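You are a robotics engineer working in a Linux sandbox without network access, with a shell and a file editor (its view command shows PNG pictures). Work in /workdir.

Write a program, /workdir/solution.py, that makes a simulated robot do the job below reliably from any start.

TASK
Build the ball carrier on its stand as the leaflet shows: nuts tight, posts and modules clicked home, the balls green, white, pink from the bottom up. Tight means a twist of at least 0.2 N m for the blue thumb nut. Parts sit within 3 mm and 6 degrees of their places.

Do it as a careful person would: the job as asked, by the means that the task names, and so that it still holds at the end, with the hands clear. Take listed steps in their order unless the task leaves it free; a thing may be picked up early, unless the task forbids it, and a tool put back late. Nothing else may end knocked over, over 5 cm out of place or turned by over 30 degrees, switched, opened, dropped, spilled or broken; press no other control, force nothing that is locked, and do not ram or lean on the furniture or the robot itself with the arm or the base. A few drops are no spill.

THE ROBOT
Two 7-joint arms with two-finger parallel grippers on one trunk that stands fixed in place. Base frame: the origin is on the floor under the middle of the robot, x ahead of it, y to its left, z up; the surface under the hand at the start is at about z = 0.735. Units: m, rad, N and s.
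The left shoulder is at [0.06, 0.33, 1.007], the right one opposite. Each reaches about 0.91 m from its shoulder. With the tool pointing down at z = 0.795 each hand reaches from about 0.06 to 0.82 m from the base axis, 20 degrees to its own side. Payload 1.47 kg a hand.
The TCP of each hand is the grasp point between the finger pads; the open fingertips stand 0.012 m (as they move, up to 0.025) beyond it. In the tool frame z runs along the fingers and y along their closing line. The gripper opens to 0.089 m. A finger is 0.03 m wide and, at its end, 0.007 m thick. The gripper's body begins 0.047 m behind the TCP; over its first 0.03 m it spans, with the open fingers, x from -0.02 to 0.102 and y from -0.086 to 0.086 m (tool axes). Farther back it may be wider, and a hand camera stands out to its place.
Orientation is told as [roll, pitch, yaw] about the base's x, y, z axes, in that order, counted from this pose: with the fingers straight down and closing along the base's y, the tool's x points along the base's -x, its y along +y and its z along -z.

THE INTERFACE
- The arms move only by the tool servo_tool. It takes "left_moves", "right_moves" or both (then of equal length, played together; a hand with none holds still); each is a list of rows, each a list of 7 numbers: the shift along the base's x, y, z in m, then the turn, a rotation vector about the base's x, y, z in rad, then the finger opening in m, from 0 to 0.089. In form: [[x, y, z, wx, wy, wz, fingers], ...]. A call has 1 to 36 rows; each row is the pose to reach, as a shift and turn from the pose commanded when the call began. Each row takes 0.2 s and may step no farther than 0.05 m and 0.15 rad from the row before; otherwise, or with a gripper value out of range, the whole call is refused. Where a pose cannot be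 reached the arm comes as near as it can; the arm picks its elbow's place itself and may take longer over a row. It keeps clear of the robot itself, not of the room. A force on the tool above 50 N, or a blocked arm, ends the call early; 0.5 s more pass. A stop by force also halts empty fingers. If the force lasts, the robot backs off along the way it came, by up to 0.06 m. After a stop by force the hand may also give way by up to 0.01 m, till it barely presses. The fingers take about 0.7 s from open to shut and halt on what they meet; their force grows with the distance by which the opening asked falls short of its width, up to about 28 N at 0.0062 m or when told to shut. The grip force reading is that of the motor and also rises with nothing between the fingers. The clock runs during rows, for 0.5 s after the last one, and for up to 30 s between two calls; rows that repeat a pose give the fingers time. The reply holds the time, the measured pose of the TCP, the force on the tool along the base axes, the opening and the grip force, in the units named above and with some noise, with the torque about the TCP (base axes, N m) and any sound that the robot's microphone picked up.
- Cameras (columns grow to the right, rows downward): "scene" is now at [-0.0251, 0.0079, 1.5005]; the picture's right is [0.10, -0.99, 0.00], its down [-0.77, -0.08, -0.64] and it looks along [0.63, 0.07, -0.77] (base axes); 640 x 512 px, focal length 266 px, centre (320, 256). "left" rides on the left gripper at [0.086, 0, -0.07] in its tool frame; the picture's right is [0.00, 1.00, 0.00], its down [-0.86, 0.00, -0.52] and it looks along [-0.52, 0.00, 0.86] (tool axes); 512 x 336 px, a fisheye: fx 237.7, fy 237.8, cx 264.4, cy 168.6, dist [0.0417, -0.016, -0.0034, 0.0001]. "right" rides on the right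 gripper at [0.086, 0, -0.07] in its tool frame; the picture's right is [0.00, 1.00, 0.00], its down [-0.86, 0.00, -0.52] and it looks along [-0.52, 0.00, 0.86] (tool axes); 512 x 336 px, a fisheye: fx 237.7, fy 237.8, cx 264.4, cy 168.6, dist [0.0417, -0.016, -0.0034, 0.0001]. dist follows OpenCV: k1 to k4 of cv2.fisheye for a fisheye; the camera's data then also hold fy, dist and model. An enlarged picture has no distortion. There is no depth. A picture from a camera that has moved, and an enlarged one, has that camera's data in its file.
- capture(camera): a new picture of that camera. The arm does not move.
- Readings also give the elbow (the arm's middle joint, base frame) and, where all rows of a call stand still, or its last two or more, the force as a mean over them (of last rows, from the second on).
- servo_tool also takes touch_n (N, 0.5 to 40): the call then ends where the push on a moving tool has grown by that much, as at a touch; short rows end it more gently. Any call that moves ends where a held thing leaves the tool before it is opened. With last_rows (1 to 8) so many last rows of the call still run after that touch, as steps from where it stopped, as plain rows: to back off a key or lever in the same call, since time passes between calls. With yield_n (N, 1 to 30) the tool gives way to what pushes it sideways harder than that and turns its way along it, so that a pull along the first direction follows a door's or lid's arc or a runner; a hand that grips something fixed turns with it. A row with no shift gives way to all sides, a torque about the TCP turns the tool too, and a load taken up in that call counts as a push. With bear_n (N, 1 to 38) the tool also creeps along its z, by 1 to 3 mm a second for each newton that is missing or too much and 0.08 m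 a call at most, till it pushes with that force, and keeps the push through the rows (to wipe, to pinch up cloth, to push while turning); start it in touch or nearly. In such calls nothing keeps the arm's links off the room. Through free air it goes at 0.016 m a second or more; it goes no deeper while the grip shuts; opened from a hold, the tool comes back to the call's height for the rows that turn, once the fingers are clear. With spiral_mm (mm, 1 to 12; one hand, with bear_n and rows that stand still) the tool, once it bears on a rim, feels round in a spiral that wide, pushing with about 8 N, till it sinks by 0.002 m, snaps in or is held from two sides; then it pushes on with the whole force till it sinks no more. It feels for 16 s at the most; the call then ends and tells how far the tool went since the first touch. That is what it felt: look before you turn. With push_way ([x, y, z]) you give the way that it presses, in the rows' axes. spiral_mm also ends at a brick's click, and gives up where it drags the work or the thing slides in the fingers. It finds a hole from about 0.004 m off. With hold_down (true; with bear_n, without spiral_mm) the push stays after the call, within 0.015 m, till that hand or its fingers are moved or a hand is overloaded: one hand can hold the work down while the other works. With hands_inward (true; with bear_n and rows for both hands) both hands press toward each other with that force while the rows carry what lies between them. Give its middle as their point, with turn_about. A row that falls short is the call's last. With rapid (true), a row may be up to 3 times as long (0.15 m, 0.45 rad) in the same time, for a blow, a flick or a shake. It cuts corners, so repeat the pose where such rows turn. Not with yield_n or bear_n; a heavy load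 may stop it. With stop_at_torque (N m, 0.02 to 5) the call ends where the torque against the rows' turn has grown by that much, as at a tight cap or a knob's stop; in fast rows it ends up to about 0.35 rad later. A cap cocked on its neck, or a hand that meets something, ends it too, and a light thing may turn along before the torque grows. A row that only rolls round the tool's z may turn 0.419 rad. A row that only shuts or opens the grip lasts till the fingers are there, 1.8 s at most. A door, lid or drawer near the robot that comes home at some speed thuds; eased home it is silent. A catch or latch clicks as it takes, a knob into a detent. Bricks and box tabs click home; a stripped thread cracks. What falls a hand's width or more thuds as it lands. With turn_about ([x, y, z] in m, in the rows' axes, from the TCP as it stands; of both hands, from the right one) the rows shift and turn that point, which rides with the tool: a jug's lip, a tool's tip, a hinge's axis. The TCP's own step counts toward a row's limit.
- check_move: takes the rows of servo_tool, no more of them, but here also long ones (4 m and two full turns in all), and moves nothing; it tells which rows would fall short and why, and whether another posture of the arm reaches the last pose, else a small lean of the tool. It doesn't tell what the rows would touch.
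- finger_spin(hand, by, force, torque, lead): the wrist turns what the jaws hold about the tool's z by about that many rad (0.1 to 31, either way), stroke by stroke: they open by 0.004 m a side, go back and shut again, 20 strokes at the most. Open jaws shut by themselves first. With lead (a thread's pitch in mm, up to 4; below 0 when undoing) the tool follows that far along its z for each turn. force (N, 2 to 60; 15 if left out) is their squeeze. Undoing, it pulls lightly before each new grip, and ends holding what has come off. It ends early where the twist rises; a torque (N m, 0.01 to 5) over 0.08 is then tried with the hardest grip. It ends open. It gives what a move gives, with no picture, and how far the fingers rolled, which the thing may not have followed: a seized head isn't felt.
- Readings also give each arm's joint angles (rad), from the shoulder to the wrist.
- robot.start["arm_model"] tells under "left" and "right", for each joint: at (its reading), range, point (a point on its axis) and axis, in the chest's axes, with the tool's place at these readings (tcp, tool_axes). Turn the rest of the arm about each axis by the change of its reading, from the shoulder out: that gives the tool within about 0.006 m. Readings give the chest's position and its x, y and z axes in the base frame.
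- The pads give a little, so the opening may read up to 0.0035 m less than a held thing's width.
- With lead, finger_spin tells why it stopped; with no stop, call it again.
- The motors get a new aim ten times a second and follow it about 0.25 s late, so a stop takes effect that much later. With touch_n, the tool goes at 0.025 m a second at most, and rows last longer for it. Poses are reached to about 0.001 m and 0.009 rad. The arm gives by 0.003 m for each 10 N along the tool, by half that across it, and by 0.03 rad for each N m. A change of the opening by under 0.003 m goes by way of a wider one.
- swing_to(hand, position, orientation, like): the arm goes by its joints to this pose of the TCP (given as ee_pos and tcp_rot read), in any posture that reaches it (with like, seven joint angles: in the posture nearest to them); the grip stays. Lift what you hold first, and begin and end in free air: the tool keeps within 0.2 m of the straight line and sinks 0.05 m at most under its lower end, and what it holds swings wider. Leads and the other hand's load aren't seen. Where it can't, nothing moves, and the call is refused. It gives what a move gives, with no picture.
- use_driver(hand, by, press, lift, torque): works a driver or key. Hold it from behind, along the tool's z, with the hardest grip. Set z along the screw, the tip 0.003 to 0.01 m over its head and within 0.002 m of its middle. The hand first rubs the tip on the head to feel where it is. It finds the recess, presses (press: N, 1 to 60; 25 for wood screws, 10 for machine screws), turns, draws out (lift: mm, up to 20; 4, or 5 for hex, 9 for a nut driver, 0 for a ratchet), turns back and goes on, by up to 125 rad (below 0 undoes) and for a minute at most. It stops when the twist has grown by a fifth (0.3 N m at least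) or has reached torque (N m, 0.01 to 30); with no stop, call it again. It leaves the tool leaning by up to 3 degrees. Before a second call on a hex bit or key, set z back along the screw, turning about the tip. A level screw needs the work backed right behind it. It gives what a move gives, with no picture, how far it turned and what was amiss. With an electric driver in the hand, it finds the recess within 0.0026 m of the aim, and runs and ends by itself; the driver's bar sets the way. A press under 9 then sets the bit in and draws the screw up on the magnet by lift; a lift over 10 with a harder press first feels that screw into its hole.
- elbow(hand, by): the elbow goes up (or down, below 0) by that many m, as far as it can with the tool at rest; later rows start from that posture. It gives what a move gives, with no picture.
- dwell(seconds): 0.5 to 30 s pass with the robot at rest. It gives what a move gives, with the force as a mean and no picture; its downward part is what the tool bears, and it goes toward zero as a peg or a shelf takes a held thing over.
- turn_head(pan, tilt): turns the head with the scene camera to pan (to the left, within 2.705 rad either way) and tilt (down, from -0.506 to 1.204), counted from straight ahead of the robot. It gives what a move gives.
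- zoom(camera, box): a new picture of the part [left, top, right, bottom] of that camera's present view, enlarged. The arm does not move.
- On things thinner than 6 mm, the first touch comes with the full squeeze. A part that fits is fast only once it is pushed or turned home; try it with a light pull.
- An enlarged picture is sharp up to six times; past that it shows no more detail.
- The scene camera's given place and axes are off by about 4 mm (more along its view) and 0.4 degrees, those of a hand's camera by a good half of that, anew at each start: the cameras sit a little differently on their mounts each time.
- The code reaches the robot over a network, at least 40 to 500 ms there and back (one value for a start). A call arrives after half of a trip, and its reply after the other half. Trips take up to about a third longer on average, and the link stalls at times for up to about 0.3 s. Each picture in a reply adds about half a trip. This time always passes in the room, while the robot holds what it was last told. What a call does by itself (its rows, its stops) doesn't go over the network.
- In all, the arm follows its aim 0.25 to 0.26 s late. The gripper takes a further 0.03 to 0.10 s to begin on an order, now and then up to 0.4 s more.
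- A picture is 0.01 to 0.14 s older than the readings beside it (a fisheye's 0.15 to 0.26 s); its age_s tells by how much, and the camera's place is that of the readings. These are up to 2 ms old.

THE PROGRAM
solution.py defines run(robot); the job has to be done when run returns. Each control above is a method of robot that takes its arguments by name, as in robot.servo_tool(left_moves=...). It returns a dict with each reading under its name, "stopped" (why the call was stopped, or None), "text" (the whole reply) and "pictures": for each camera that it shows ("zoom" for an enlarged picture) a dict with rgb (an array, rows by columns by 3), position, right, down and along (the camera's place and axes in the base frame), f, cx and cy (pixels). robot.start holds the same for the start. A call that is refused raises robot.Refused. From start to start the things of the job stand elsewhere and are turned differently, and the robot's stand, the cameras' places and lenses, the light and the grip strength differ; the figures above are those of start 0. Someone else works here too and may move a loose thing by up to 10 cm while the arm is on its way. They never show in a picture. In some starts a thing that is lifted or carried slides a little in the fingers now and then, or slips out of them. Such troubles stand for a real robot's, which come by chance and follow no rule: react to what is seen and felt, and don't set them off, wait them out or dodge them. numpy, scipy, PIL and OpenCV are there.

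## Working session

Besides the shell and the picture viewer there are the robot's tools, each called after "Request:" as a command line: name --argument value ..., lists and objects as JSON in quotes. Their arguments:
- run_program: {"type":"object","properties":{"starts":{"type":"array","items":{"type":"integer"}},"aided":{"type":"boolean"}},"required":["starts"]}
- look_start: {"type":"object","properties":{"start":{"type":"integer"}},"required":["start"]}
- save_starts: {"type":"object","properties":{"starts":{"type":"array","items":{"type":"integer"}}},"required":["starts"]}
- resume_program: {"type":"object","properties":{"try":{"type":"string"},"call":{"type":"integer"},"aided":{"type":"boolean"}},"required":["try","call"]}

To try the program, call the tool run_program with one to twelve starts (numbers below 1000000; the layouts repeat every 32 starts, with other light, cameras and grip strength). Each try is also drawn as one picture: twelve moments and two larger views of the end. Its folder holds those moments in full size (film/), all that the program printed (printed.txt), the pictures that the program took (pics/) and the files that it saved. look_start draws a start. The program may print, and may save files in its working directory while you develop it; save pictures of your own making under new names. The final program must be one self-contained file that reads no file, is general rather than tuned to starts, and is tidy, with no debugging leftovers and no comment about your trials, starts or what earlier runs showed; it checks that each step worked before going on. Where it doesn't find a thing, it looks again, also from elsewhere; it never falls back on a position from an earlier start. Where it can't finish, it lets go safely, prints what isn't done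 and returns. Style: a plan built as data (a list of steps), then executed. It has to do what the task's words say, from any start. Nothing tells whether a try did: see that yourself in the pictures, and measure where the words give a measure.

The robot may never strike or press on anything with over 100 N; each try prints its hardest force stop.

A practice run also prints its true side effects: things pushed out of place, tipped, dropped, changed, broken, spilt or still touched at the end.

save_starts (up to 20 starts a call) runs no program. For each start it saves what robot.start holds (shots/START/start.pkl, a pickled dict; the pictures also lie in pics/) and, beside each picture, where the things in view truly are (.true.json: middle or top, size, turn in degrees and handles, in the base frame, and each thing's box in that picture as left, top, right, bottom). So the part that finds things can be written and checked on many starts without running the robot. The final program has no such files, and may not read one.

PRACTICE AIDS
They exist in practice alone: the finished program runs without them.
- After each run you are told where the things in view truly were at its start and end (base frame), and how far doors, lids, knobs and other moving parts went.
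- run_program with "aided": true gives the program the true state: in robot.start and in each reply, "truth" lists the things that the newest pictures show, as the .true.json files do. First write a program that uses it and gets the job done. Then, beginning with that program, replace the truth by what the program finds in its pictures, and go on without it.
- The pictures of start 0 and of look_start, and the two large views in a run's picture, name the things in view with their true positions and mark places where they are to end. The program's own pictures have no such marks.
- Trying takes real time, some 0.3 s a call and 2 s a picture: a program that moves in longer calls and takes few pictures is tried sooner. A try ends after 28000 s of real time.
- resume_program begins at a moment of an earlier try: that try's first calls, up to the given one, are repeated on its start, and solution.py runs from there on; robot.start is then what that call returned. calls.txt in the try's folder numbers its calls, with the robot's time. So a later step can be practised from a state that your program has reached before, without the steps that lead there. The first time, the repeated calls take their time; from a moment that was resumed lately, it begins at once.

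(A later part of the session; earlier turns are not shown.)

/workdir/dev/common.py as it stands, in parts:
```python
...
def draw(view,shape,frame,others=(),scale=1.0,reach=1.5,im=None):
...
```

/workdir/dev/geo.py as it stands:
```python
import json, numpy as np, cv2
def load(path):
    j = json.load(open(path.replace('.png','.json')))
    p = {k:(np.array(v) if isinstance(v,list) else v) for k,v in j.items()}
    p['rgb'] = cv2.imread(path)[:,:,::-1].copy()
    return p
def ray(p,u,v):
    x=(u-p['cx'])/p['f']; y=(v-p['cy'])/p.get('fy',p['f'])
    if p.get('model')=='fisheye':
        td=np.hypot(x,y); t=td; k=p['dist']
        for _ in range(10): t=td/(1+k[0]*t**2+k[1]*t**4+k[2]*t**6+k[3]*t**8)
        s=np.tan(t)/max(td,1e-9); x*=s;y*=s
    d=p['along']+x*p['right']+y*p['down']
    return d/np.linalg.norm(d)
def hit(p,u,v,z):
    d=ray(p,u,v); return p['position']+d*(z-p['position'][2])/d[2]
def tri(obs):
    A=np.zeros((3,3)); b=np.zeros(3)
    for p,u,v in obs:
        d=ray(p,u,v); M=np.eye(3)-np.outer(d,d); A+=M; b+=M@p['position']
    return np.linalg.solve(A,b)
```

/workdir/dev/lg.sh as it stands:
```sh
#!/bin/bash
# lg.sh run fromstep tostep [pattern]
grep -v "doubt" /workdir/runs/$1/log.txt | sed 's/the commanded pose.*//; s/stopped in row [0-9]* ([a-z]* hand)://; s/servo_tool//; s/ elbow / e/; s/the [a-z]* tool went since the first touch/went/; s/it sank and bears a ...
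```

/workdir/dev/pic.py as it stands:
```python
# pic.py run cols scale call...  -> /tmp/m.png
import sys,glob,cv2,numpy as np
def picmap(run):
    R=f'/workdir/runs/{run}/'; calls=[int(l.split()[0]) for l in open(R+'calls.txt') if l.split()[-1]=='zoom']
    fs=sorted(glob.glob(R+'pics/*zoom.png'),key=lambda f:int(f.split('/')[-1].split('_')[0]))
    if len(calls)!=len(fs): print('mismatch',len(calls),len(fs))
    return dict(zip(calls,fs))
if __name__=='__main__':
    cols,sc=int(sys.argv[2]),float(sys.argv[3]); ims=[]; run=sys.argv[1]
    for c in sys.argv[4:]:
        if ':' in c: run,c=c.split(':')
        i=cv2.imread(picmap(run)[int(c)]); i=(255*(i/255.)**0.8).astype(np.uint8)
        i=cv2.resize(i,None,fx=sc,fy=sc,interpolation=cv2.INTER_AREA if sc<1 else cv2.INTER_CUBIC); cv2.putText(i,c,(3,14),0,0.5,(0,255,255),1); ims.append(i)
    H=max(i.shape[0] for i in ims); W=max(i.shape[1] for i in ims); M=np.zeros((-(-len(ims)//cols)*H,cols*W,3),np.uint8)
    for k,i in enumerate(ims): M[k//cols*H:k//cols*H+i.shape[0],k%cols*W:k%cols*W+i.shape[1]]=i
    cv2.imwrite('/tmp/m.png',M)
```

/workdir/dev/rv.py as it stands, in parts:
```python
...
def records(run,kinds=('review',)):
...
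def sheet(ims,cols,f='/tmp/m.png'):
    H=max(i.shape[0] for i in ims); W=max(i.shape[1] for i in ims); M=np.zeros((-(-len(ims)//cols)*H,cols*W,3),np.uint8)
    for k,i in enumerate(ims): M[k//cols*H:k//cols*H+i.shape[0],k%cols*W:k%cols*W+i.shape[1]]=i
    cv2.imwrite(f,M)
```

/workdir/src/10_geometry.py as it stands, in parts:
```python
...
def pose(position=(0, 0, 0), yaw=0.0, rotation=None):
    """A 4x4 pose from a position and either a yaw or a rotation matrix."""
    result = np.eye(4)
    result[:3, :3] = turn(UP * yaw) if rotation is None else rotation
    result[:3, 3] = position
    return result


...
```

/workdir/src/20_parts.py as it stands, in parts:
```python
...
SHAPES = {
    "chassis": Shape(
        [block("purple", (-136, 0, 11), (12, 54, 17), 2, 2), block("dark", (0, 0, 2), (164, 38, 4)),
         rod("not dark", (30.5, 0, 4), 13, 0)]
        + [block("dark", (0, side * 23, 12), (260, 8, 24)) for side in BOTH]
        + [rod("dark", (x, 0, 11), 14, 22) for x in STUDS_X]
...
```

View /tmp/m.png

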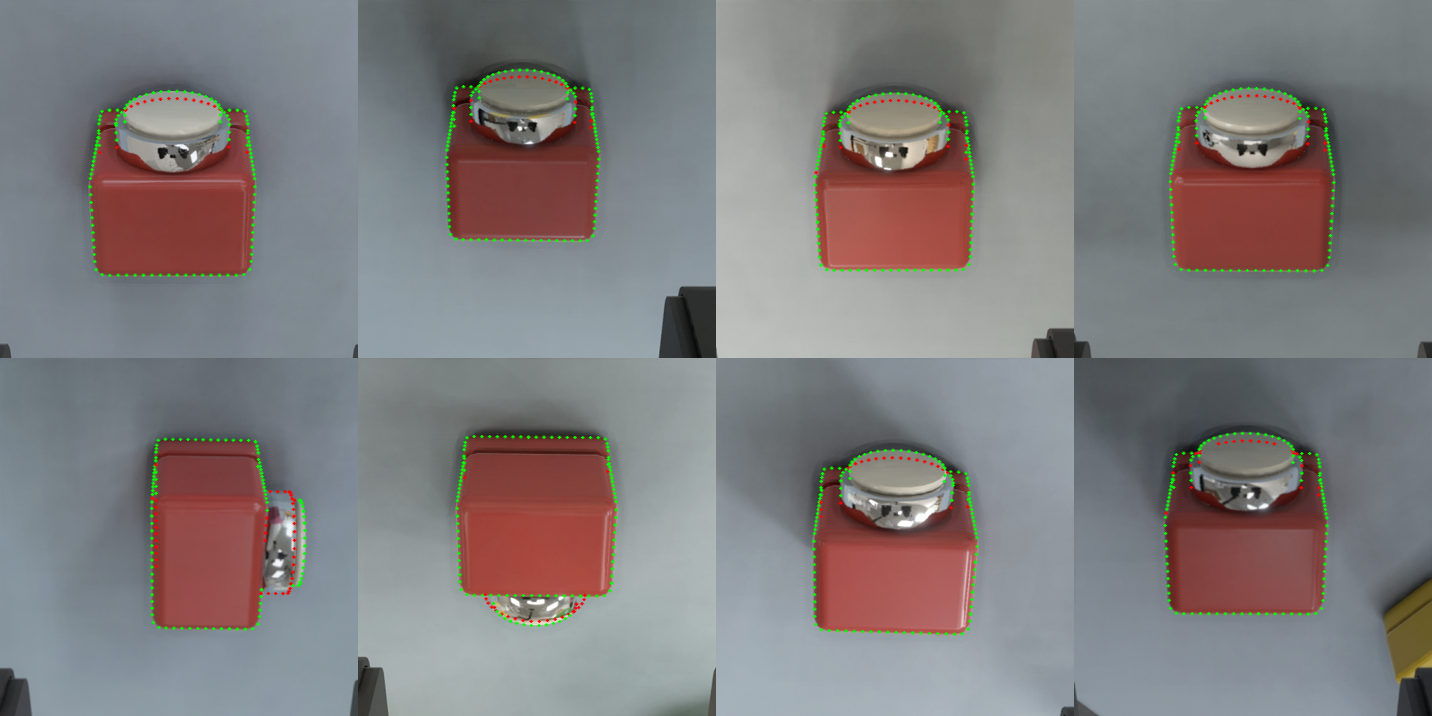

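```bash
cd /workdir && for a in "11 149" "11 473" "5 169" "2 168" "18 677" "15 49" "7 196" "41 49"; do set -- $a; echo "== $a"; awk -v n=$2 '$1>=n-8 && $1<=n+14' runs/018_start$1/log.txt | grep -E "MOVE|closed|TROUB|found|heard" | cut -c1-130 | head -5;  grep -E "^($(($2-1))|$2) " runs/018_start$1/arms.txt | cut -c1-60; done; grep -E "^(1[6-9][0-9]) " runs/018_start2/calls.txt | grep zoom | head -5;  grep -E "^(6[7-9][0-9]) " runs/018_start18/calls.txt | grep zoom | head -5; grep -E "^([56][0-9]) " runs/018_start41/calls.txt | grep zoom | head
```

```text
== 11 149
141 t310 MOVE deck right 0 1.60 [511.0 -65.2 0.0 y-90.0] to None
147 t324 closed 54.10 54.00 (22.80) (0.29 -0.32 0.79) elbow (8.44 -13.06 -2.25)
149 t328 TROUBLE stopped in row 9 (right hand): the held thing left the tool; the commanded pose is now the measured one
155 t336 found deck [492.9 -80.7 0.0 y-95.4]
155 t336 MOVE deck left 10 1.23 [492.9 -80.7 0.0 y-95.4] to None
148 servo_tool r [0.5122, -0.1014, 0.7889] [-0.002, 0.0, -1.
149 servo_tool r [0.5322, -0.0258, 0.8685] [-0.003, 0.003, -
== 11 473
465 t1592 MOVE purple frame left 0 0.33 [417.6 278.4 -0.0 y65.3] to None
471 t1606 closed 64.70 64.40 (22.90) (-0.07 -1.52 -0.53) elbow (-0.41 -2.35 1.72)
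473 t1614    > servo_tool heard: thud / stopped in row 25 (left hand): the held thing left the tool heard: thud
473 t1614 TROUBLE stopped in row 25 (left hand): the held thing left the tool; the commanded pose is now the measured one
479 t1620 found purple frame [461.4 231.6 -0.0 y-1.9]
472 servo_tool l [0.4197, 0.2768, 0.7848] [0.002, 0.002, 1.1
473 servo_tool l [0.4866, 0.2115, 1.0328] [0.0, -0.002, 2.33
== 5 169
161 t381 MOVE deck left 0 0.00 [382.1 -180.3 -0.0 y90.0] to None
167 t398 closed 70.00 70.00 (27.70) (-0.89 -0.96 0.51) elbow (2.78 2.15 2.85)
169 t402 TROUBLE stopped in row 8 (left hand): the held thing left the tool; the commanded pose is now the measured one
175 t410 found deck [385.3 -178.8 -0.0 y89.8]
175 t410 MOVE deck right 0 0.37 [385.3 -178.8 -0.0 y89.8] to None
168 servo_tool l [0.3829, -0.1826, 0.7857] [0.002, 0.0, 1.56
169 servo_tool l [0.3896, -0.1592, 0.8303] [0.0, 0.0, 1.953]
== 2 168
160 t374 MOVE nut left 0 0.00 [656.8 100.3 -0.0 y-0.1] to None
166 t390 closed 25.10 26.00 (28.20) (0.12 -0.98 -0.06) elbow (1.50 4.95 3.23)
168 t396    > servo_tool heard: thud / stopped in row 17 (left hand): the held thing left the tool heard: thud
168 t396 TROUBLE stopped in row 17 (left hand): the held thing left the tool; the commanded pose is now the measured one
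167 servo_tool l [0.658, 0.0994, 0.7922] [0.004, 0.003, 0.51
168 servo_tool l [0.6314, 0.1255, 0.8632] [-0.003, 0.006, 1.
== 18 677
669 t1429 MOVE post right 0 0.25 [583.8 -259.3 15.0 y90.0] to None
675 t1445 closed 12.10 11.80 (27.40) (-0.26 -0.40 0.73) elbow (0.11 1.60 0.68)
677 t1449    > servo_tool heard: thud / stopped in row 11 (right hand): the held thing left the tool heard: thud
677 t1449 TROUBLE stopped in row 11 (right hand): the held thing left the tool; the commanded pose is now the measured one
676 servo_tool r [0.5818, -0.2639, 0.9185] [-0.007, 0.016, 1
677 servo_tool r [0.5814, -0.2632, 1.0858] [-0.005, 0.016, 1
== 15 49
42 t117 MOVE wheelset left 0 0.00 [709.1 294.2 0.0 y25.1] to [432.4 59.6 -0.0 y0.0]
48 t136 closed 13.90 14.00 (27.80) (0.06 -0.05 0.26) elbow (2.48 -0.38 -0.27)
49 t137 TROUBLE the wheelset has left the hand
55 t145 found wheelset [708.5 294.5 -0.0 y25.4]
55 t145 MOVE wheelset left 0 0.00 [708.5 294.5 -0.0 y25.4] to [432.4 59.6 -0.0 y0.0]
48 servo_tool l [0.7078, 0.2935, 0.7847] [-0.002, -0.035, 2.
49 servo_tool l [0.7084, 0.2938, 0.8141] [-0.002, -0.033, 2.
== 7 196
188 t558 MOVE nut right 0 0.00 [325.0 182.5 -0.0 y-0.0] to None
194 t573 closed 26.20 26.00 (26.70) (0.81 -0.04 0.34) elbow (5.69 -2.57 -1.05)
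196 t578    > servo_tool heard: thud / stopped in row 10 (right hand): the held thing left the tool heard: thud
196 t578 TROUBLE stopped in row 10 (right hand): the held thing left the tool; the commanded pose is now the measured one
202 t586 found nut [325.4 181.3 -0.0 y0.3]
195 servo_tool r [0.3285, 0.1831, 0.7928] [-0.001, 0.002, -0
196 servo_tool r [0.3774, 0.1366, 0.8629] [0.002, -0.004, -0
== 41 49
46 t131 closed 25.50 26.00 (27.60) (0.23 -1.12 0.14) elbow (-3.91 8.58 0.79)
49 t138 TROUBLE stopped in row 20 (right hand): the held thing left the tool; the commanded pose is now the measured one
48 servo_tool r [0.5659, -0.006, 0.7936] [0.001, 0.0, 1.58] 
49 servo_tool r [0.4753, 0.0545, 0.8281] [0.002, 0.002, -2.7
160 374.7 s zoom
163 384.9 s zoom
173 403.6 s zoom
174 403.8 s zoom
177 410.7 s zoom
672 1438.4 s zoom
681 1456.3 s zoom
682 1456.5 s zoom
685 1463.7 s zoom
687 1467.7 s zoom
54 146.3 s zoom
55 146.5 s zoom
58 155.5 s zoom
63 168.5 s zoom
65 172.3 s zoom
```

```bash
cd /workdir && python dev/pic.py 018_start2 3 0.8 173 018_start2:177 018_start18:682 018_start18:685 018_start41:54 018_start41:58
```

```text
(no output)
```

View /tmp/m.png

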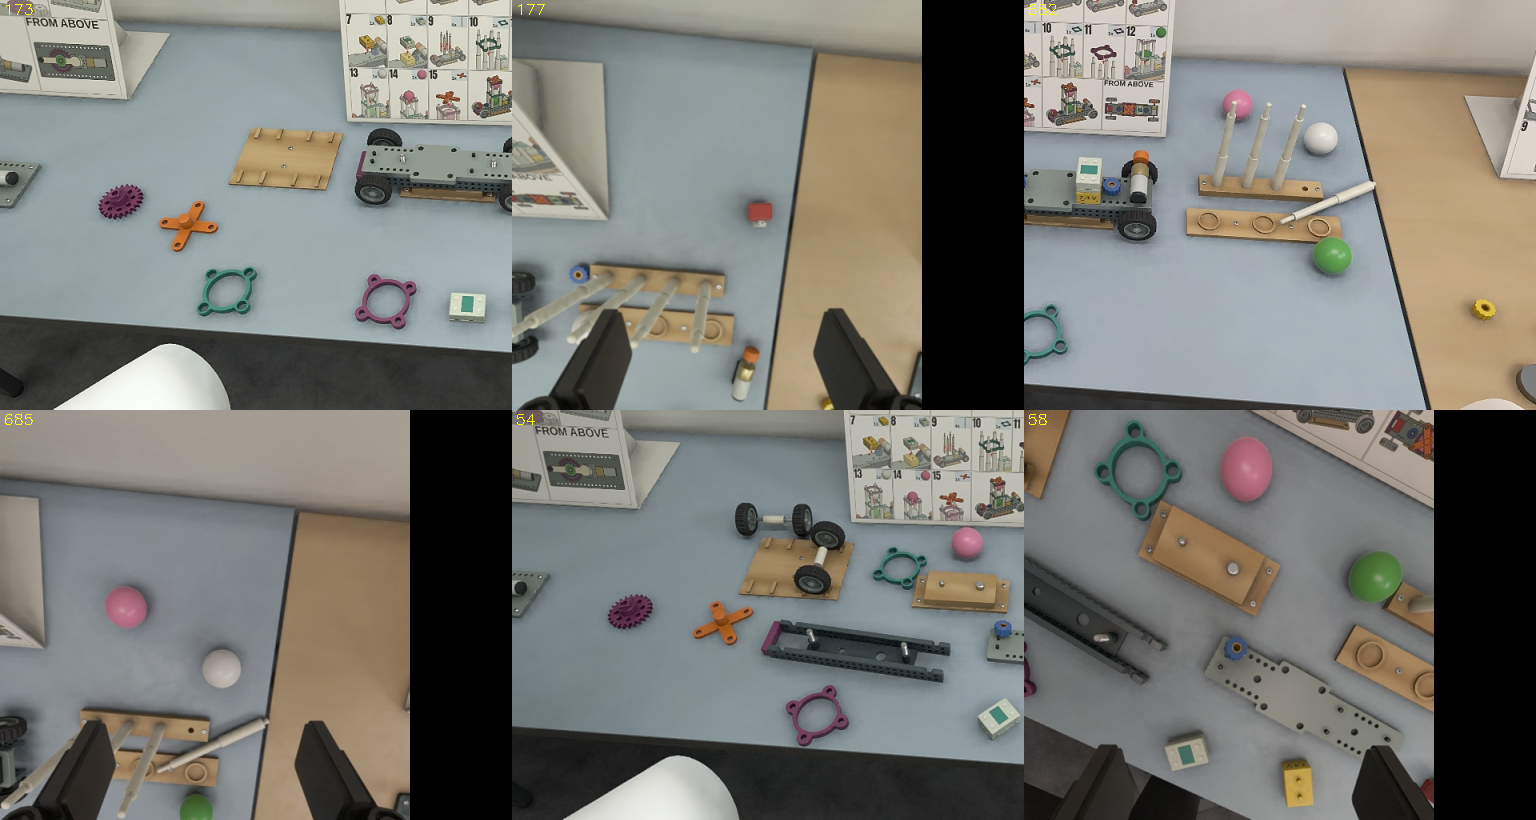

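```bash
cd /workdir && bash dev/lg.sh 018_start2 5 6 'MOVE|inspect|closed' | head -6; bash dev/lg.sh 018_start6 15 16 'review|sight' | head -4;  bash dev/lg.sh 018_start6 8 9 'MOVE|inspect|found' | head -4; python - <<'EOF'
exec(open('/workdir/dev/rv.py').read())
ims=[]
r=[x for x in records('018_start2',('inspect',)) if x['name']=='nut'][1]; ims.append(draw(r['view'],SHAPES['nut'],r['frames'][0],scale=0.9))
R=[x for x in records('018_start6',('review','sight')) if x['name']=='purple frame']
ims.append(draw(R[0]['view'],SHAPES['purple frame'],R[0]['frames'][1],scale=0.9))
ims.append(draw(R[1]['view'],SHAPES['post'],R[1]['frames'][0]@pose([-0.046,-0.026,0.01]),scale=0.9))
r=[x for x in records('018_start15',('inspect',)) if x['name']=='post'][1]; ims.append(draw(r['view'],SHAPES['post'],r['frames'][1],scale=0.9))
sheet(ims,4)
EOF
```

```text
284 t626 MOVE nut left -20 4.40 [631.9 -78.4 -0.0 y0.3] to [431.8 -1.9 0.0 y0.0]
287 t655 inspect nut 0.73 [632.2 -80.0 -0.0 y2.7] [631.9 -78.4 -0.0 y0.3]
290 t660 closed 32.00 26.00 (28.30) (0.80 0.08 -0.18) e(11.70 23.66 -1.04)
296 t671 MOVE nut right -20 4.61 [632.2 -80.0 -0.0 y0.3] to [431.8 -1.9 0.0 y0.0]
299 t700 inspect nut 0.74 [633.9 -80.8 -0.0 y1.4] [632.2 -80.0 -0.0 y0.3]
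302 t705 closed 32.20 26.00 (27.70) (-0.80 0.82 0.52) e(-17.49 34.82 -3.65)
585 t1365 review [672.6 79.1 246.5 y-89.8 t0.0,-0.2] kept 0.59 [674.7 77.9 247.0 y-89.3 t-0.4,0.1] slid 0.69 [674.7 77.7 246.9 y-89.5 t-1.0,0.5] 64.80
586 t1365 sight deck 0.76 [673.4 58.6 46.0 y-89.5] [673.5 58.6 46.0 y-89.6]
592 t1373 review [672.8 79.4 244.4 y-89.7 t0.1,0.1] kept 0.48 [673.2 78.8 244.8 y-89.8 t-0.6,-0.1] slid 0.68 [673.0 79.3 245.7 y-90.1 t-1.8,0.6] 64.80
593 t1373 sight deck 0.77 [673.3 58.7 46.0 y-89.6] [673.4 58.6 46.0 y-89.5]
315 t895 MOVE battery right -10 0.88 [571.3 -274.7 -0.0 y146.7] to None
318 t903 inspect battery 0 [571.3 -274.7 -0.0 y146.7] [571.3 -274.7 -0.0 y146.7]
324 t911 found battery [561.1 -190.5 -0.0 y144.9]
324 t911 MOVE battery left 10 0.78 [561.1 -190.5 -0.0 y144.9] to None
```

View /tmp/m.png

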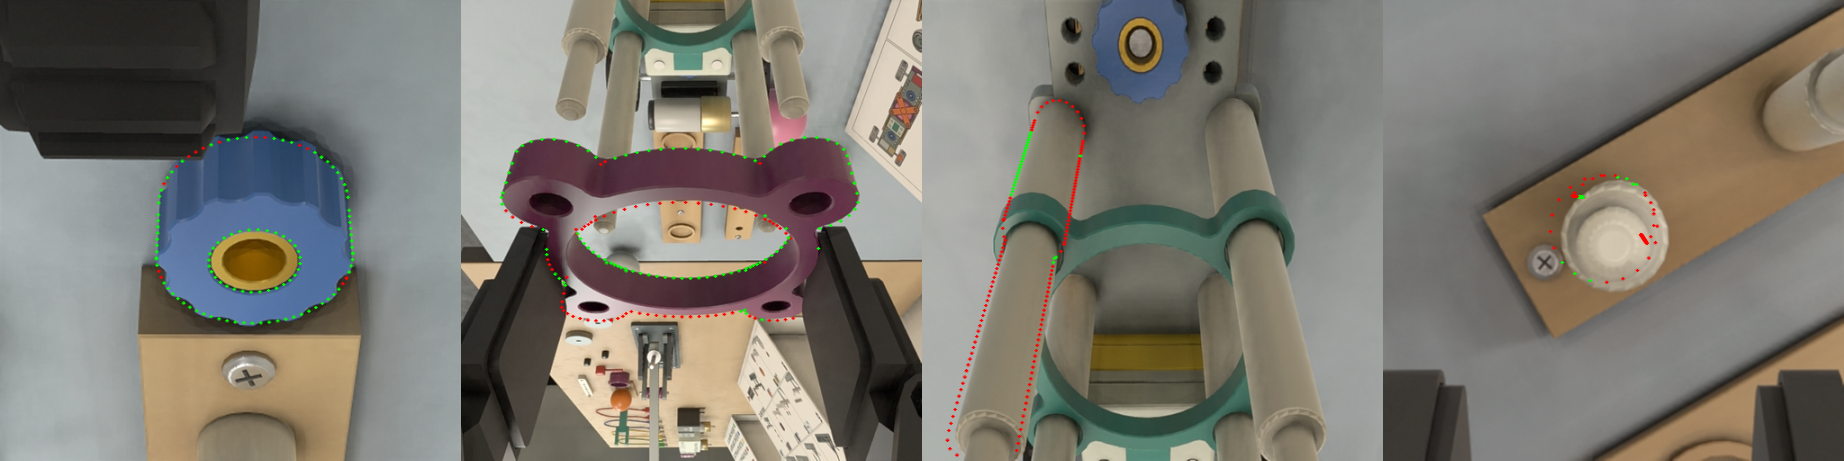

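```bash
cd /workdir && wc -l src/*.py && cat src/10_geometry.py src/20_parts.py
```

```text
  228 src/10_geometry.py
  120 src/20_parts.py
  246 src/30_vision.py
   74 src/35_search.py
  222 src/40_arm.py
  244 src/50_world.py
   45 src/60_plan.py
  232 src/70_eyes.py
  260 src/80_handling.py
  126 src/85_choosing.py
   52 src/90_build.py
 1849 total
import re
from dataclasses import dataclass, replace
from functools import cached_property, lru_cache
from itertools import islice, product

import cv2
import numpy as np
from scipy.spatial import cKDTree
from scipy.spatial.transform import Rotation

MM = 0.001
TABLE_Z = 0.735
UP = np.array([0.0, 0.0, 1.0])


# ---------------------------------------------------------------- geometry

def pose(position=(0, 0, 0), yaw=0.0, rotation=None):
    """A 4x4 pose from a position and either a yaw or a rotation matrix."""
    result = np.eye(4)
    result[:3, :3] = turn(UP * yaw) if rotation is None else rotation
    result[:3, 3] = position
    return result


def turn(rotation_vector):
    return Rotation.from_rotvec(rotation_vector).as_matrix()


def turn_between(start, end):
    """The rotation vector (base axes) that takes one pose's axes to another's."""
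    return Rotation.from_matrix(end[:3, :3] @ start[:3, :3].T).as_rotvec()


def moved(start, shift=(0, 0, 0), rotation_vector=(0, 0, 0)):
    """A pose shifted, and turned about its own origin, in base axes."""
    return pose(start[:3, 3] + shift, rotation=turn(rotation_vector) @ start[:3, :3])


def apply(frame, points):
    return np.asarray(points) @ frame[:3, :3].T + frame[:3, 3]


def inverse(frame):
    return pose(-frame[:3, :3].T @ frame[:3, 3], rotation=frame[:3, :3].T)


def squared(frame):
    """A pose freed of rounding errors."""
    return pose(frame[:3, 3], rotation=Rotation.from_matrix(frame[:3, :3]).as_matrix())


def yaw_of(frame):
    return np.arctan2(frame[1, 0], frame[0, 0])


def length(vectors):
    return np.linalg.norm(vectors, axis=-1)


def unit(vectors):
    return vectors / np.maximum(length(vectors), 1e-12)[..., None]


def dot(a, b):
    return np.sum(a * b, axis=-1)


def wrap(angle, period=2 * np.pi):
    return (angle + period / 2) % period - period / 2


# ------------------------------------------------------------------ shapes

AXES = {"z": np.eye(3), "y": turn([-np.pi / 2, 0, 0]), "x": turn([0, np.pi / 2, 0])}


@dataclass
class Solid:
    """A block with rounded corners and rims. Rods, rings and balls are special cases.

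    One without thickness is a mark: a patch of colour on a face. One without a
    colour hides things and is in the way, but its outline is not looked for.
    """
    colour: str
    frame: np.ndarray
    half: np.ndarray
    corner: float = 0.0
    rim: float = 0.0
    bore: float = 0.0


def block(colour, centre, size, corner=0.0, rim=0.0, degrees=(0, 0, 0)):
    """A block, turned by a rotation vector in degrees; all other measures are in mm."""
    return Solid(colour, pose(np.multiply(centre, MM), rotation=turn(np.radians(degrees))),
                 np.multiply(size, MM / 2), corner * MM, rim * MM)


def rod(colour, centre, diameter, height, axis="z", rim=0.0, bore=0.0):
    """A cylinder or ring; all measures are in mm."""
    return Solid(colour, pose(np.multiply(centre, MM), rotation=AXES[axis]),
                 np.multiply([diameter, diameter, height], MM / 2),
                 diameter * MM / 2, rim * MM, bore * MM / 2)


def contour(half_x, half_y, corner, pitch):
    """Points and outward normals round a rounded rectangle."""
    points, normals = [], []
    inner = np.array([half_x - corner, half_y - corner, 0.0])
    for quarter in range(4):
        out, ahead = turn(UP * quarter * np.pi / 2).T[:2]
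        side = abs(inner @ ahead)
        for t in spread(2 * side, pitch):
            points.append(out * (abs(inner @ out) + corner) + ahead * side * t)
            normals.append(out)
        for t in spread(corner * np.pi / 2, pitch, 3 * (corner > 2 * MM)):
            normal = turn(UP * (t + 1) * np.pi / 4) @ out
            points.append(inner * np.sign(np.round(out + ahead)) + normal * corner)
            normals.append(normal)
    return np.reshape(points, (-1, 3)), np.reshape(normals, (-1, 3))


def spread(span, pitch, least=0):
    """Evenly spaced values in (-1, 1), one for each pitch of the span."""
    count = max(least, int(span / pitch + 0.47))
    return (2 * np.arange(count) + 1) / max(count, 1) - 1


def solid_edges(solid, pitch):
    """Samples on a solid's edges: core point, tangent, both faces' normals, rounding."""
    a, b, h = solid.half
    rims = [(*contour(a, b, solid.corner, pitch), solid.rim)]
    if solid.bore:
        points, normals = contour(solid.bore, solid.bore, solid.bore, pitch)
        rims.append((points, -normals, 0.0))
    edges = []
    for points, normals, rounding in rims:
        for side in (1, -1) if h else (1,):
            for point, normal in zip(points, normals):
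                core = point - rounding * normal + UP * side * (h - rounding)
                edges.append((core, np.cross(UP, normal), UP * side, normal, rounding))
    for sx, sy in ((1, 1), (1, -1), (-1, 1), (-1, -1)):
        for t in spread(2 * (h - solid.rim), pitch):
            core = [sx * (a - solid.corner), sy * (b - solid.corner), t * (h - solid.rim)]
            edges.append((core, UP, [sx, 0, 0], [0, sy, 0], solid.corner))
    axes = solid.frame[:3, :3]
    return [(apply(solid.frame, core), axes @ tangent, axes @ first, axes @ second,
             rounding, solid.colour, h == 0) for core, tangent, first, second, rounding in edges]


def solid_skin(solid, pitch):
    """Points all over a solid's outside."""
    lines = [np.linspace(-half, half, int(2 * half / pitch) + 2) for half in solid.half]
    points = np.stack(np.meshgrid(*lines), -1).reshape(-1, 3)
    points = points[np.any(np.abs(points) >= solid.half, 1)]
    for rounding, axes in ((solid.corner, [1, 1, 0]), (solid.rim, [1, 1, 1])):
        core = np.where(axes, np.clip(points, rounding - solid.half, solid.half - rounding), points)
        points = core + unit(points - core) * np.minimum(length(points - core), rounding)[:, None]
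    return apply(solid.frame, points[length(points[:, :2]) >= solid.bore])


class Shape:
    """A rigid thing made of solids: gives distances to it, and samples of its edges and skin."""

    def __init__(self, solids, pitch=2.5):
        self.pitch = pitch * MM
        self.solids = [s for s in solids if s.half[2] > 0]
        self.frames = np.array([inverse(s.frame) for s in self.solids])
        self.halves = np.array([s.half for s in self.solids])
        self.corners, self.rims, self.bores = np.array(
            [(s.corner, s.rim, s.bore) for s in self.solids]).T
        self.solid_colours = np.array([s.colour for s in self.solids])
        boxes = np.array([apply(s.frame, list(product((-1, 1), repeat=3)) * s.half) for s in self.solids])
        self.lows, self.highs, self.hull = boxes.min(1), boxes.max(1), boxes.reshape(-1, 3)
        self.low, self.high = self.hull.min(0), self.hull.max(0)
        self.middle = (self.low + self.high) / 2
        self.radius = length(self.hull - self.middle).max()
        edges = [e for s in solids if s.colour for e in solid_edges(s, self.pitch)]
        self.edges = [np.array(column) for column in zip(*edges)]

    @cached_property
    def skin(self):
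        return np.vstack([solid_skin(solid, max(self.pitch, 4 * MM)) for solid in self.solids])

    def distances(self, points):
        """Signed distance from each point (shape frame) to each solid."""
        local = np.tensordot(points, self.frames[:, :3, :3], (-1, -1)) + self.frames[:, :3, 3]
        x = np.abs(local[..., 0]) - self.halves[:, 0] + self.corners
        y = np.abs(local[..., 1]) - self.halves[:, 1] + self.corners
        flat = quadrant_distance(x, y) - self.corners
        if self.bores.any():
            inside = self.bores - np.hypot(local[..., 0], local[..., 1])
            flat = np.where(self.bores > 0, np.maximum(flat, inside), flat)
        z = np.abs(local[..., 2]) - self.halves[:, 2]
        return quadrant_distance(flat + self.rims, z + self.rims) - self.rims

    def gap(self, frame, points, enough):
        """The distance to the nearest of the points, told only up to what is enough."""
        local = apply(inverse(frame), points)
        near = local[within(local, self.low - enough, self.high + enough)]
        near = near[within(near[:, None], self.lows - enough, self.highs + enough).any(1)]
        return self.distances(near).min(initial=enough)

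    def struck(self, frame, starts, directions):
        """For each ray the index of the solid that it meets first, or -1."""
        starts = apply(inverse(frame), starts)
        directions = directions @ frame[:3, :3]
        nearest = dot(self.middle - starts, directions)
        miss = length(starts + nearest[:, None] * directions - self.middle)
        along = np.maximum(nearest - self.radius, 0.0)
        result = np.full(len(starts), -1)
        live = np.flatnonzero((miss < self.radius) & (nearest > -self.radius))
        while len(live):
            gaps = self.distances(starts[live] + along[live, None] * directions[live])
            gap = gaps.min(1)
            result[live[gap < 0]] = gaps.argmin(1)[gap < 0]
            along[live] += np.maximum(gap, 2 * MM)
            live = live[(gap >= 0) & (along[live] < nearest[live] + self.radius)]
        return result


def within(points, low, high):
    inside = (points > low) & (points < high)
    return inside[..., 0] & inside[..., 1] & inside[..., 2]


def quadrant_distance(x, y):
    return np.hypot(np.maximum(x, 0), np.maximum(y, 0)) + np.minimum(np.maximum(x, y), 0)
# ------------------------------------------------------------------- parts
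# Measures are in mm. Each frame has its origin under the part's middle; on the
# carrier, x runs from the bumper to the tail.

BOTH = (-1, 1)
SQUARE = [(a * 26, b * 26) for a in BOTH for b in BOTH]      # the rack's posts
RACK_X = -20
STUDS_X = (-70, 70)
AXLES_X = (-110, 110)
HOLDER_X = (-69, -23, 23, 69)


def ring_frame(colour, hole):
    return Shape([rod(colour, (0, 0, 5), 64.4, 10, bore=55)]
                 + [rod(colour, (x, y, 5), 18.5, 10, bore=hole) for x, y in SQUARE])


def ball(colour):
    return Shape([rod(colour, (0, 0, 26), 52, 52, rim=26)])


def post(x=0, z=0):
    return [rod("", (x, 0, z - 4.5), 8, 10), rod("cream", (x, 0, z + 35), 15.2, 70),
            rod("cream", (x, 0, z + 111), 11.8, 82), rod("cream", (x, 0, z + 163.5), 7.1, 23, rim=1.5)]


SHAPES = {
    "chassis": Shape(
        [block("purple", (-136, 0, 11), (12, 54, 17), 2, 2), block("dark", (0, 0, 2), (164, 38, 4)),
         rod("not dark", (30.5, 0, 4), 13, 0)]
        + [block("dark", (0, side * 23, 12), (260, 8, 24)) for side in BOTH]
        + [rod("dark", (x, 0, 11), 14, 22) for x in STUDS_X]
        + [rod("not dark", (x, 0, 33.8), 7.8, 23.6, rim=0.8) for x in STUDS_X], 3.5),
    "wheelset": Shape(
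        [rod("cream", (0, 0, 27.5), 14, 34, "y"), rod("", (0, 0, 27.5), 6, 116, "y")]
        + [rod("dark", (0, side * 48, 27.5), diameter, width, "y")
           for side in BOTH for diameter, width in ((55.6, 12), (51, 18.4))], 3),
    "deck": Shape(
        [block("grey", (0, 0, 5), (260, 54, 10), 4), block("grey", (RACK_X, 0, 5), (70, 70, 10), 4)]
        + [rod("dark", (x, side * 20, 10), 5.5, 0)
           for x in (-100, -90, -80, -70, -60, 60, 70, 80, 90) for side in BOTH]
        + [rod("dark", (RACK_X + x, y, 10), 9, 0) for x, y in SQUARE]
        + [rod("dark", (x, 0, 10), 9.3, 0) for x in STUDS_X]
        + [rod("dark", (x, side * y, 12.1), 6, 8.2, rim=1.5)
           for x, y in ((-116, 8), (38, 16), (110, 12)) for side in BOTH], 3.5),
    "nut": Shape([rod("blue", (0, 0, 8.8), 26.4, 10, rim=0.3), rod("", (0, 0, 2), 15, 4),
                  rod("brass", (0, 0, 14), 12.3, 0)], 1.2),
    "headlamp": Shape([block("red", (0, 0, 15), (21, 29.1, 30), 2, 2),
                       rod("not red", (-15, 0, 18), 19, 8, "x")], 1.6),
    "motor": Shape(
        [rod("white", (0, -7.3, 22.2), 23.8, 31.4, "y"), rod("brass", (0, 18.2, 22.2), 24.6, 19.6, "y"),
         rod("orange", (0, 47.3, 22.2), 23, 13.6, "y", rim=0.5), rod("", (0, 34, 22.2), 4, 14, "y"),
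         rod("dark", (0, -25.3, 22.2), 20, 4.6, "y"), block("dark", (0, 0, 3.8), (23, 39, 7.6), 1, 1),
         block("", (0, 0, 10), (17, 35, 7))], 2),
    "battery": Shape([block("yellow", (0, 0, 12), (34, 52, 24), 1.5, 1.5)]
                     + [rod("yellow", (0, side * 12, 25), 6, 10, rim=2) for side in BOTH], 2),
    "receiver": Shape([block("pale", (0, 0, 11), (34, 48, 22), 1.5, 1.5),
                       block("teal", (0, 0, 22), (24, 16, 0))], 2),
    "post": Shape(post(), 2),
    "teal frame": ring_frame("teal", 13.4),
    "purple frame": ring_frame("purple", 8.2),
    "green ball": ball("green"),
    "white ball": ball("white"),
    "pink ball": ball("pink"),
    "cross": Shape([rod("orange", (0, 0, 12), 17.7, 24, rim=2)]
                   + [rod("orange", (x, y, 3), 17.6, 6, bore=8.3) for x, y in SQUARE]
                   + [block("orange", (0, 0, 3), (65, 17.6, 6), degrees=UP * side * 45) for side in BOTH]),
    "stand": Shape([block("wood", (0, 0, 2), (151, 64.4, 4)), block("wood", (0, 0, 11), (110, 57.6, 22)),
                    rod("not wood", (-30, 0, 26.4), 6.6, 8.8, rim=1),
                    rod("not wood", (30, 0, 26.4), 13.2, 8.8, rim=1)]
                   + [rod("not wood", (a * 67, b * 20.2, 5), 7.1, 0) for a in BOTH for b in BOTH], 3),
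    "post holder": Shape([block("wood", (0, 0, 7.5), (189.6, 32.3, 15))], 3),
    "ball tray": Shape([block("wood", (0, 0, 2), (230, 46, 4))]
                       + [rod("wood", (x, 0, 6), 34, 4, bore=27) for x in (-82, 0, 82)], 4),
    "wheel tray": Shape([block("wood", (0, 0, 2), (159.7, 123.7, 4))]
                        + [block("wood", (x, side * 50, 6), (5, 22, 4))
                           for x in (-63, -25, 25, 63) for side in BOTH], 4),
    "gear": Shape([rod("purple", (0, 0, 5), 62, 10), rod("purple", (0, 0, 13), 22, 26)], 3),
    "leaflet": Shape([block("white", (76, 0, 131), (2, 420, 300), degrees=(0, 30, 0)),
                      block("", (112, 0, 60), (80, 410, 120))], 8),
}

SHAPES["full post holder"] = Shape(
    SHAPES["post holder"].solids + [solid for x in HOLDER_X for solid in post(x, 15)], 4)
LOOKS = {"post holder": "full post holder"}      # things that are best known by what they hold

# How often a thing looks the same in a full turn; 0 for one that is round.
FOLDS = {"chassis": 1, "deck": 1, "headlamp": 1, "motor": 1, "stand": 1, "leaflet": 1,
         "wheelset": 2, "battery": 2, "receiver": 2, "post holder": 2, "full post holder": 2,
         "ball tray": 2, "wheel tray": 2, "teal frame": 4, "purple frame": 4, "cross": 4}


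@dataclass(frozen=True)
class Grip:
    """Where the jaws take a part; measures are in mm in its frame, angles in degrees."""
    middle: tuple           # of the contact
    width: float
    depth: float            # of the fingertips beyond the middle
    floor: float            # no corner of a finger goes lower
    yaws: tuple             # of the tool; at 0 the jaws close along y
    rolls: tuple = (0,)     # about an axis round which the contact is the same


ALONG_Y, ALONG_X, ANY_WAY = (0, 180), (90, 270), tuple(range(0, 360, 15))
GRIPS = {
    "chassis": [Grip((x, 0, 14), 54, depth, 3, ALONG_Y) for depth in (10, 3) for x in (-5, -25, 15)],
    "wheelset": [Grip((0, 0, 27.5), 14, 5.5, 14, ALONG_X, (0, -15, 15, -30, 30, -45, 45))],
    "deck": [Grip((x, 0, 6.5), width, 5, 1.3, ALONG_Y) for x, width in ((-1, 70), (-22, 70), (35, 54))],
    "nut": [Grip((0, 0, 9), 26, 6, 2.5, ANY_WAY)],
    "headlamp": [Grip((0, 0, 18), 29.1, 12, 4, ALONG_Y), Grip((-4.2, 0, 18), 29.5, 10, 4, ALONG_X)],
    "motor": [Grip((0, 3, 22), 24, 10, 10, ALONG_X)]
    + [Grip((0, y, 22), 24, 4.5, 12, ALONG_X, (0, -14, 14, -28, 28)) for y in (3, -14, 20, 38)]
    + [Grip((0, 13.2, 22), 81.7, 7, 5, ALONG_Y)],
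    "battery": [Grip((0, 0, 14), 52, 10, 3, ALONG_Y), Grip((0, 0, 14), 34, 10, 3, ALONG_X)],
    "receiver": [Grip((0, 0, 13), 48, 9, 3, ALONG_Y), Grip((0, 0, 13), 34, 9, 3, ALONG_X)],
    "post": [Grip((0, 0, 130), 11.8, 20, 0, ANY_WAY)],
    "cross": [Grip((0, 0, 16), 17.7, 8, 7.5, ANY_WAY)],
    **{f"{colour} frame": [Grip((0, 0, 6.5), 64.4, 5, 1.3, ALONG_Y + ALONG_X)] for colour in ("teal", "purple")},
    **{f"{colour} ball": [Grip((0, 0, 26), 52, 8, 12, ANY_WAY)] for colour in ("green", "white", "pink")},
}
```

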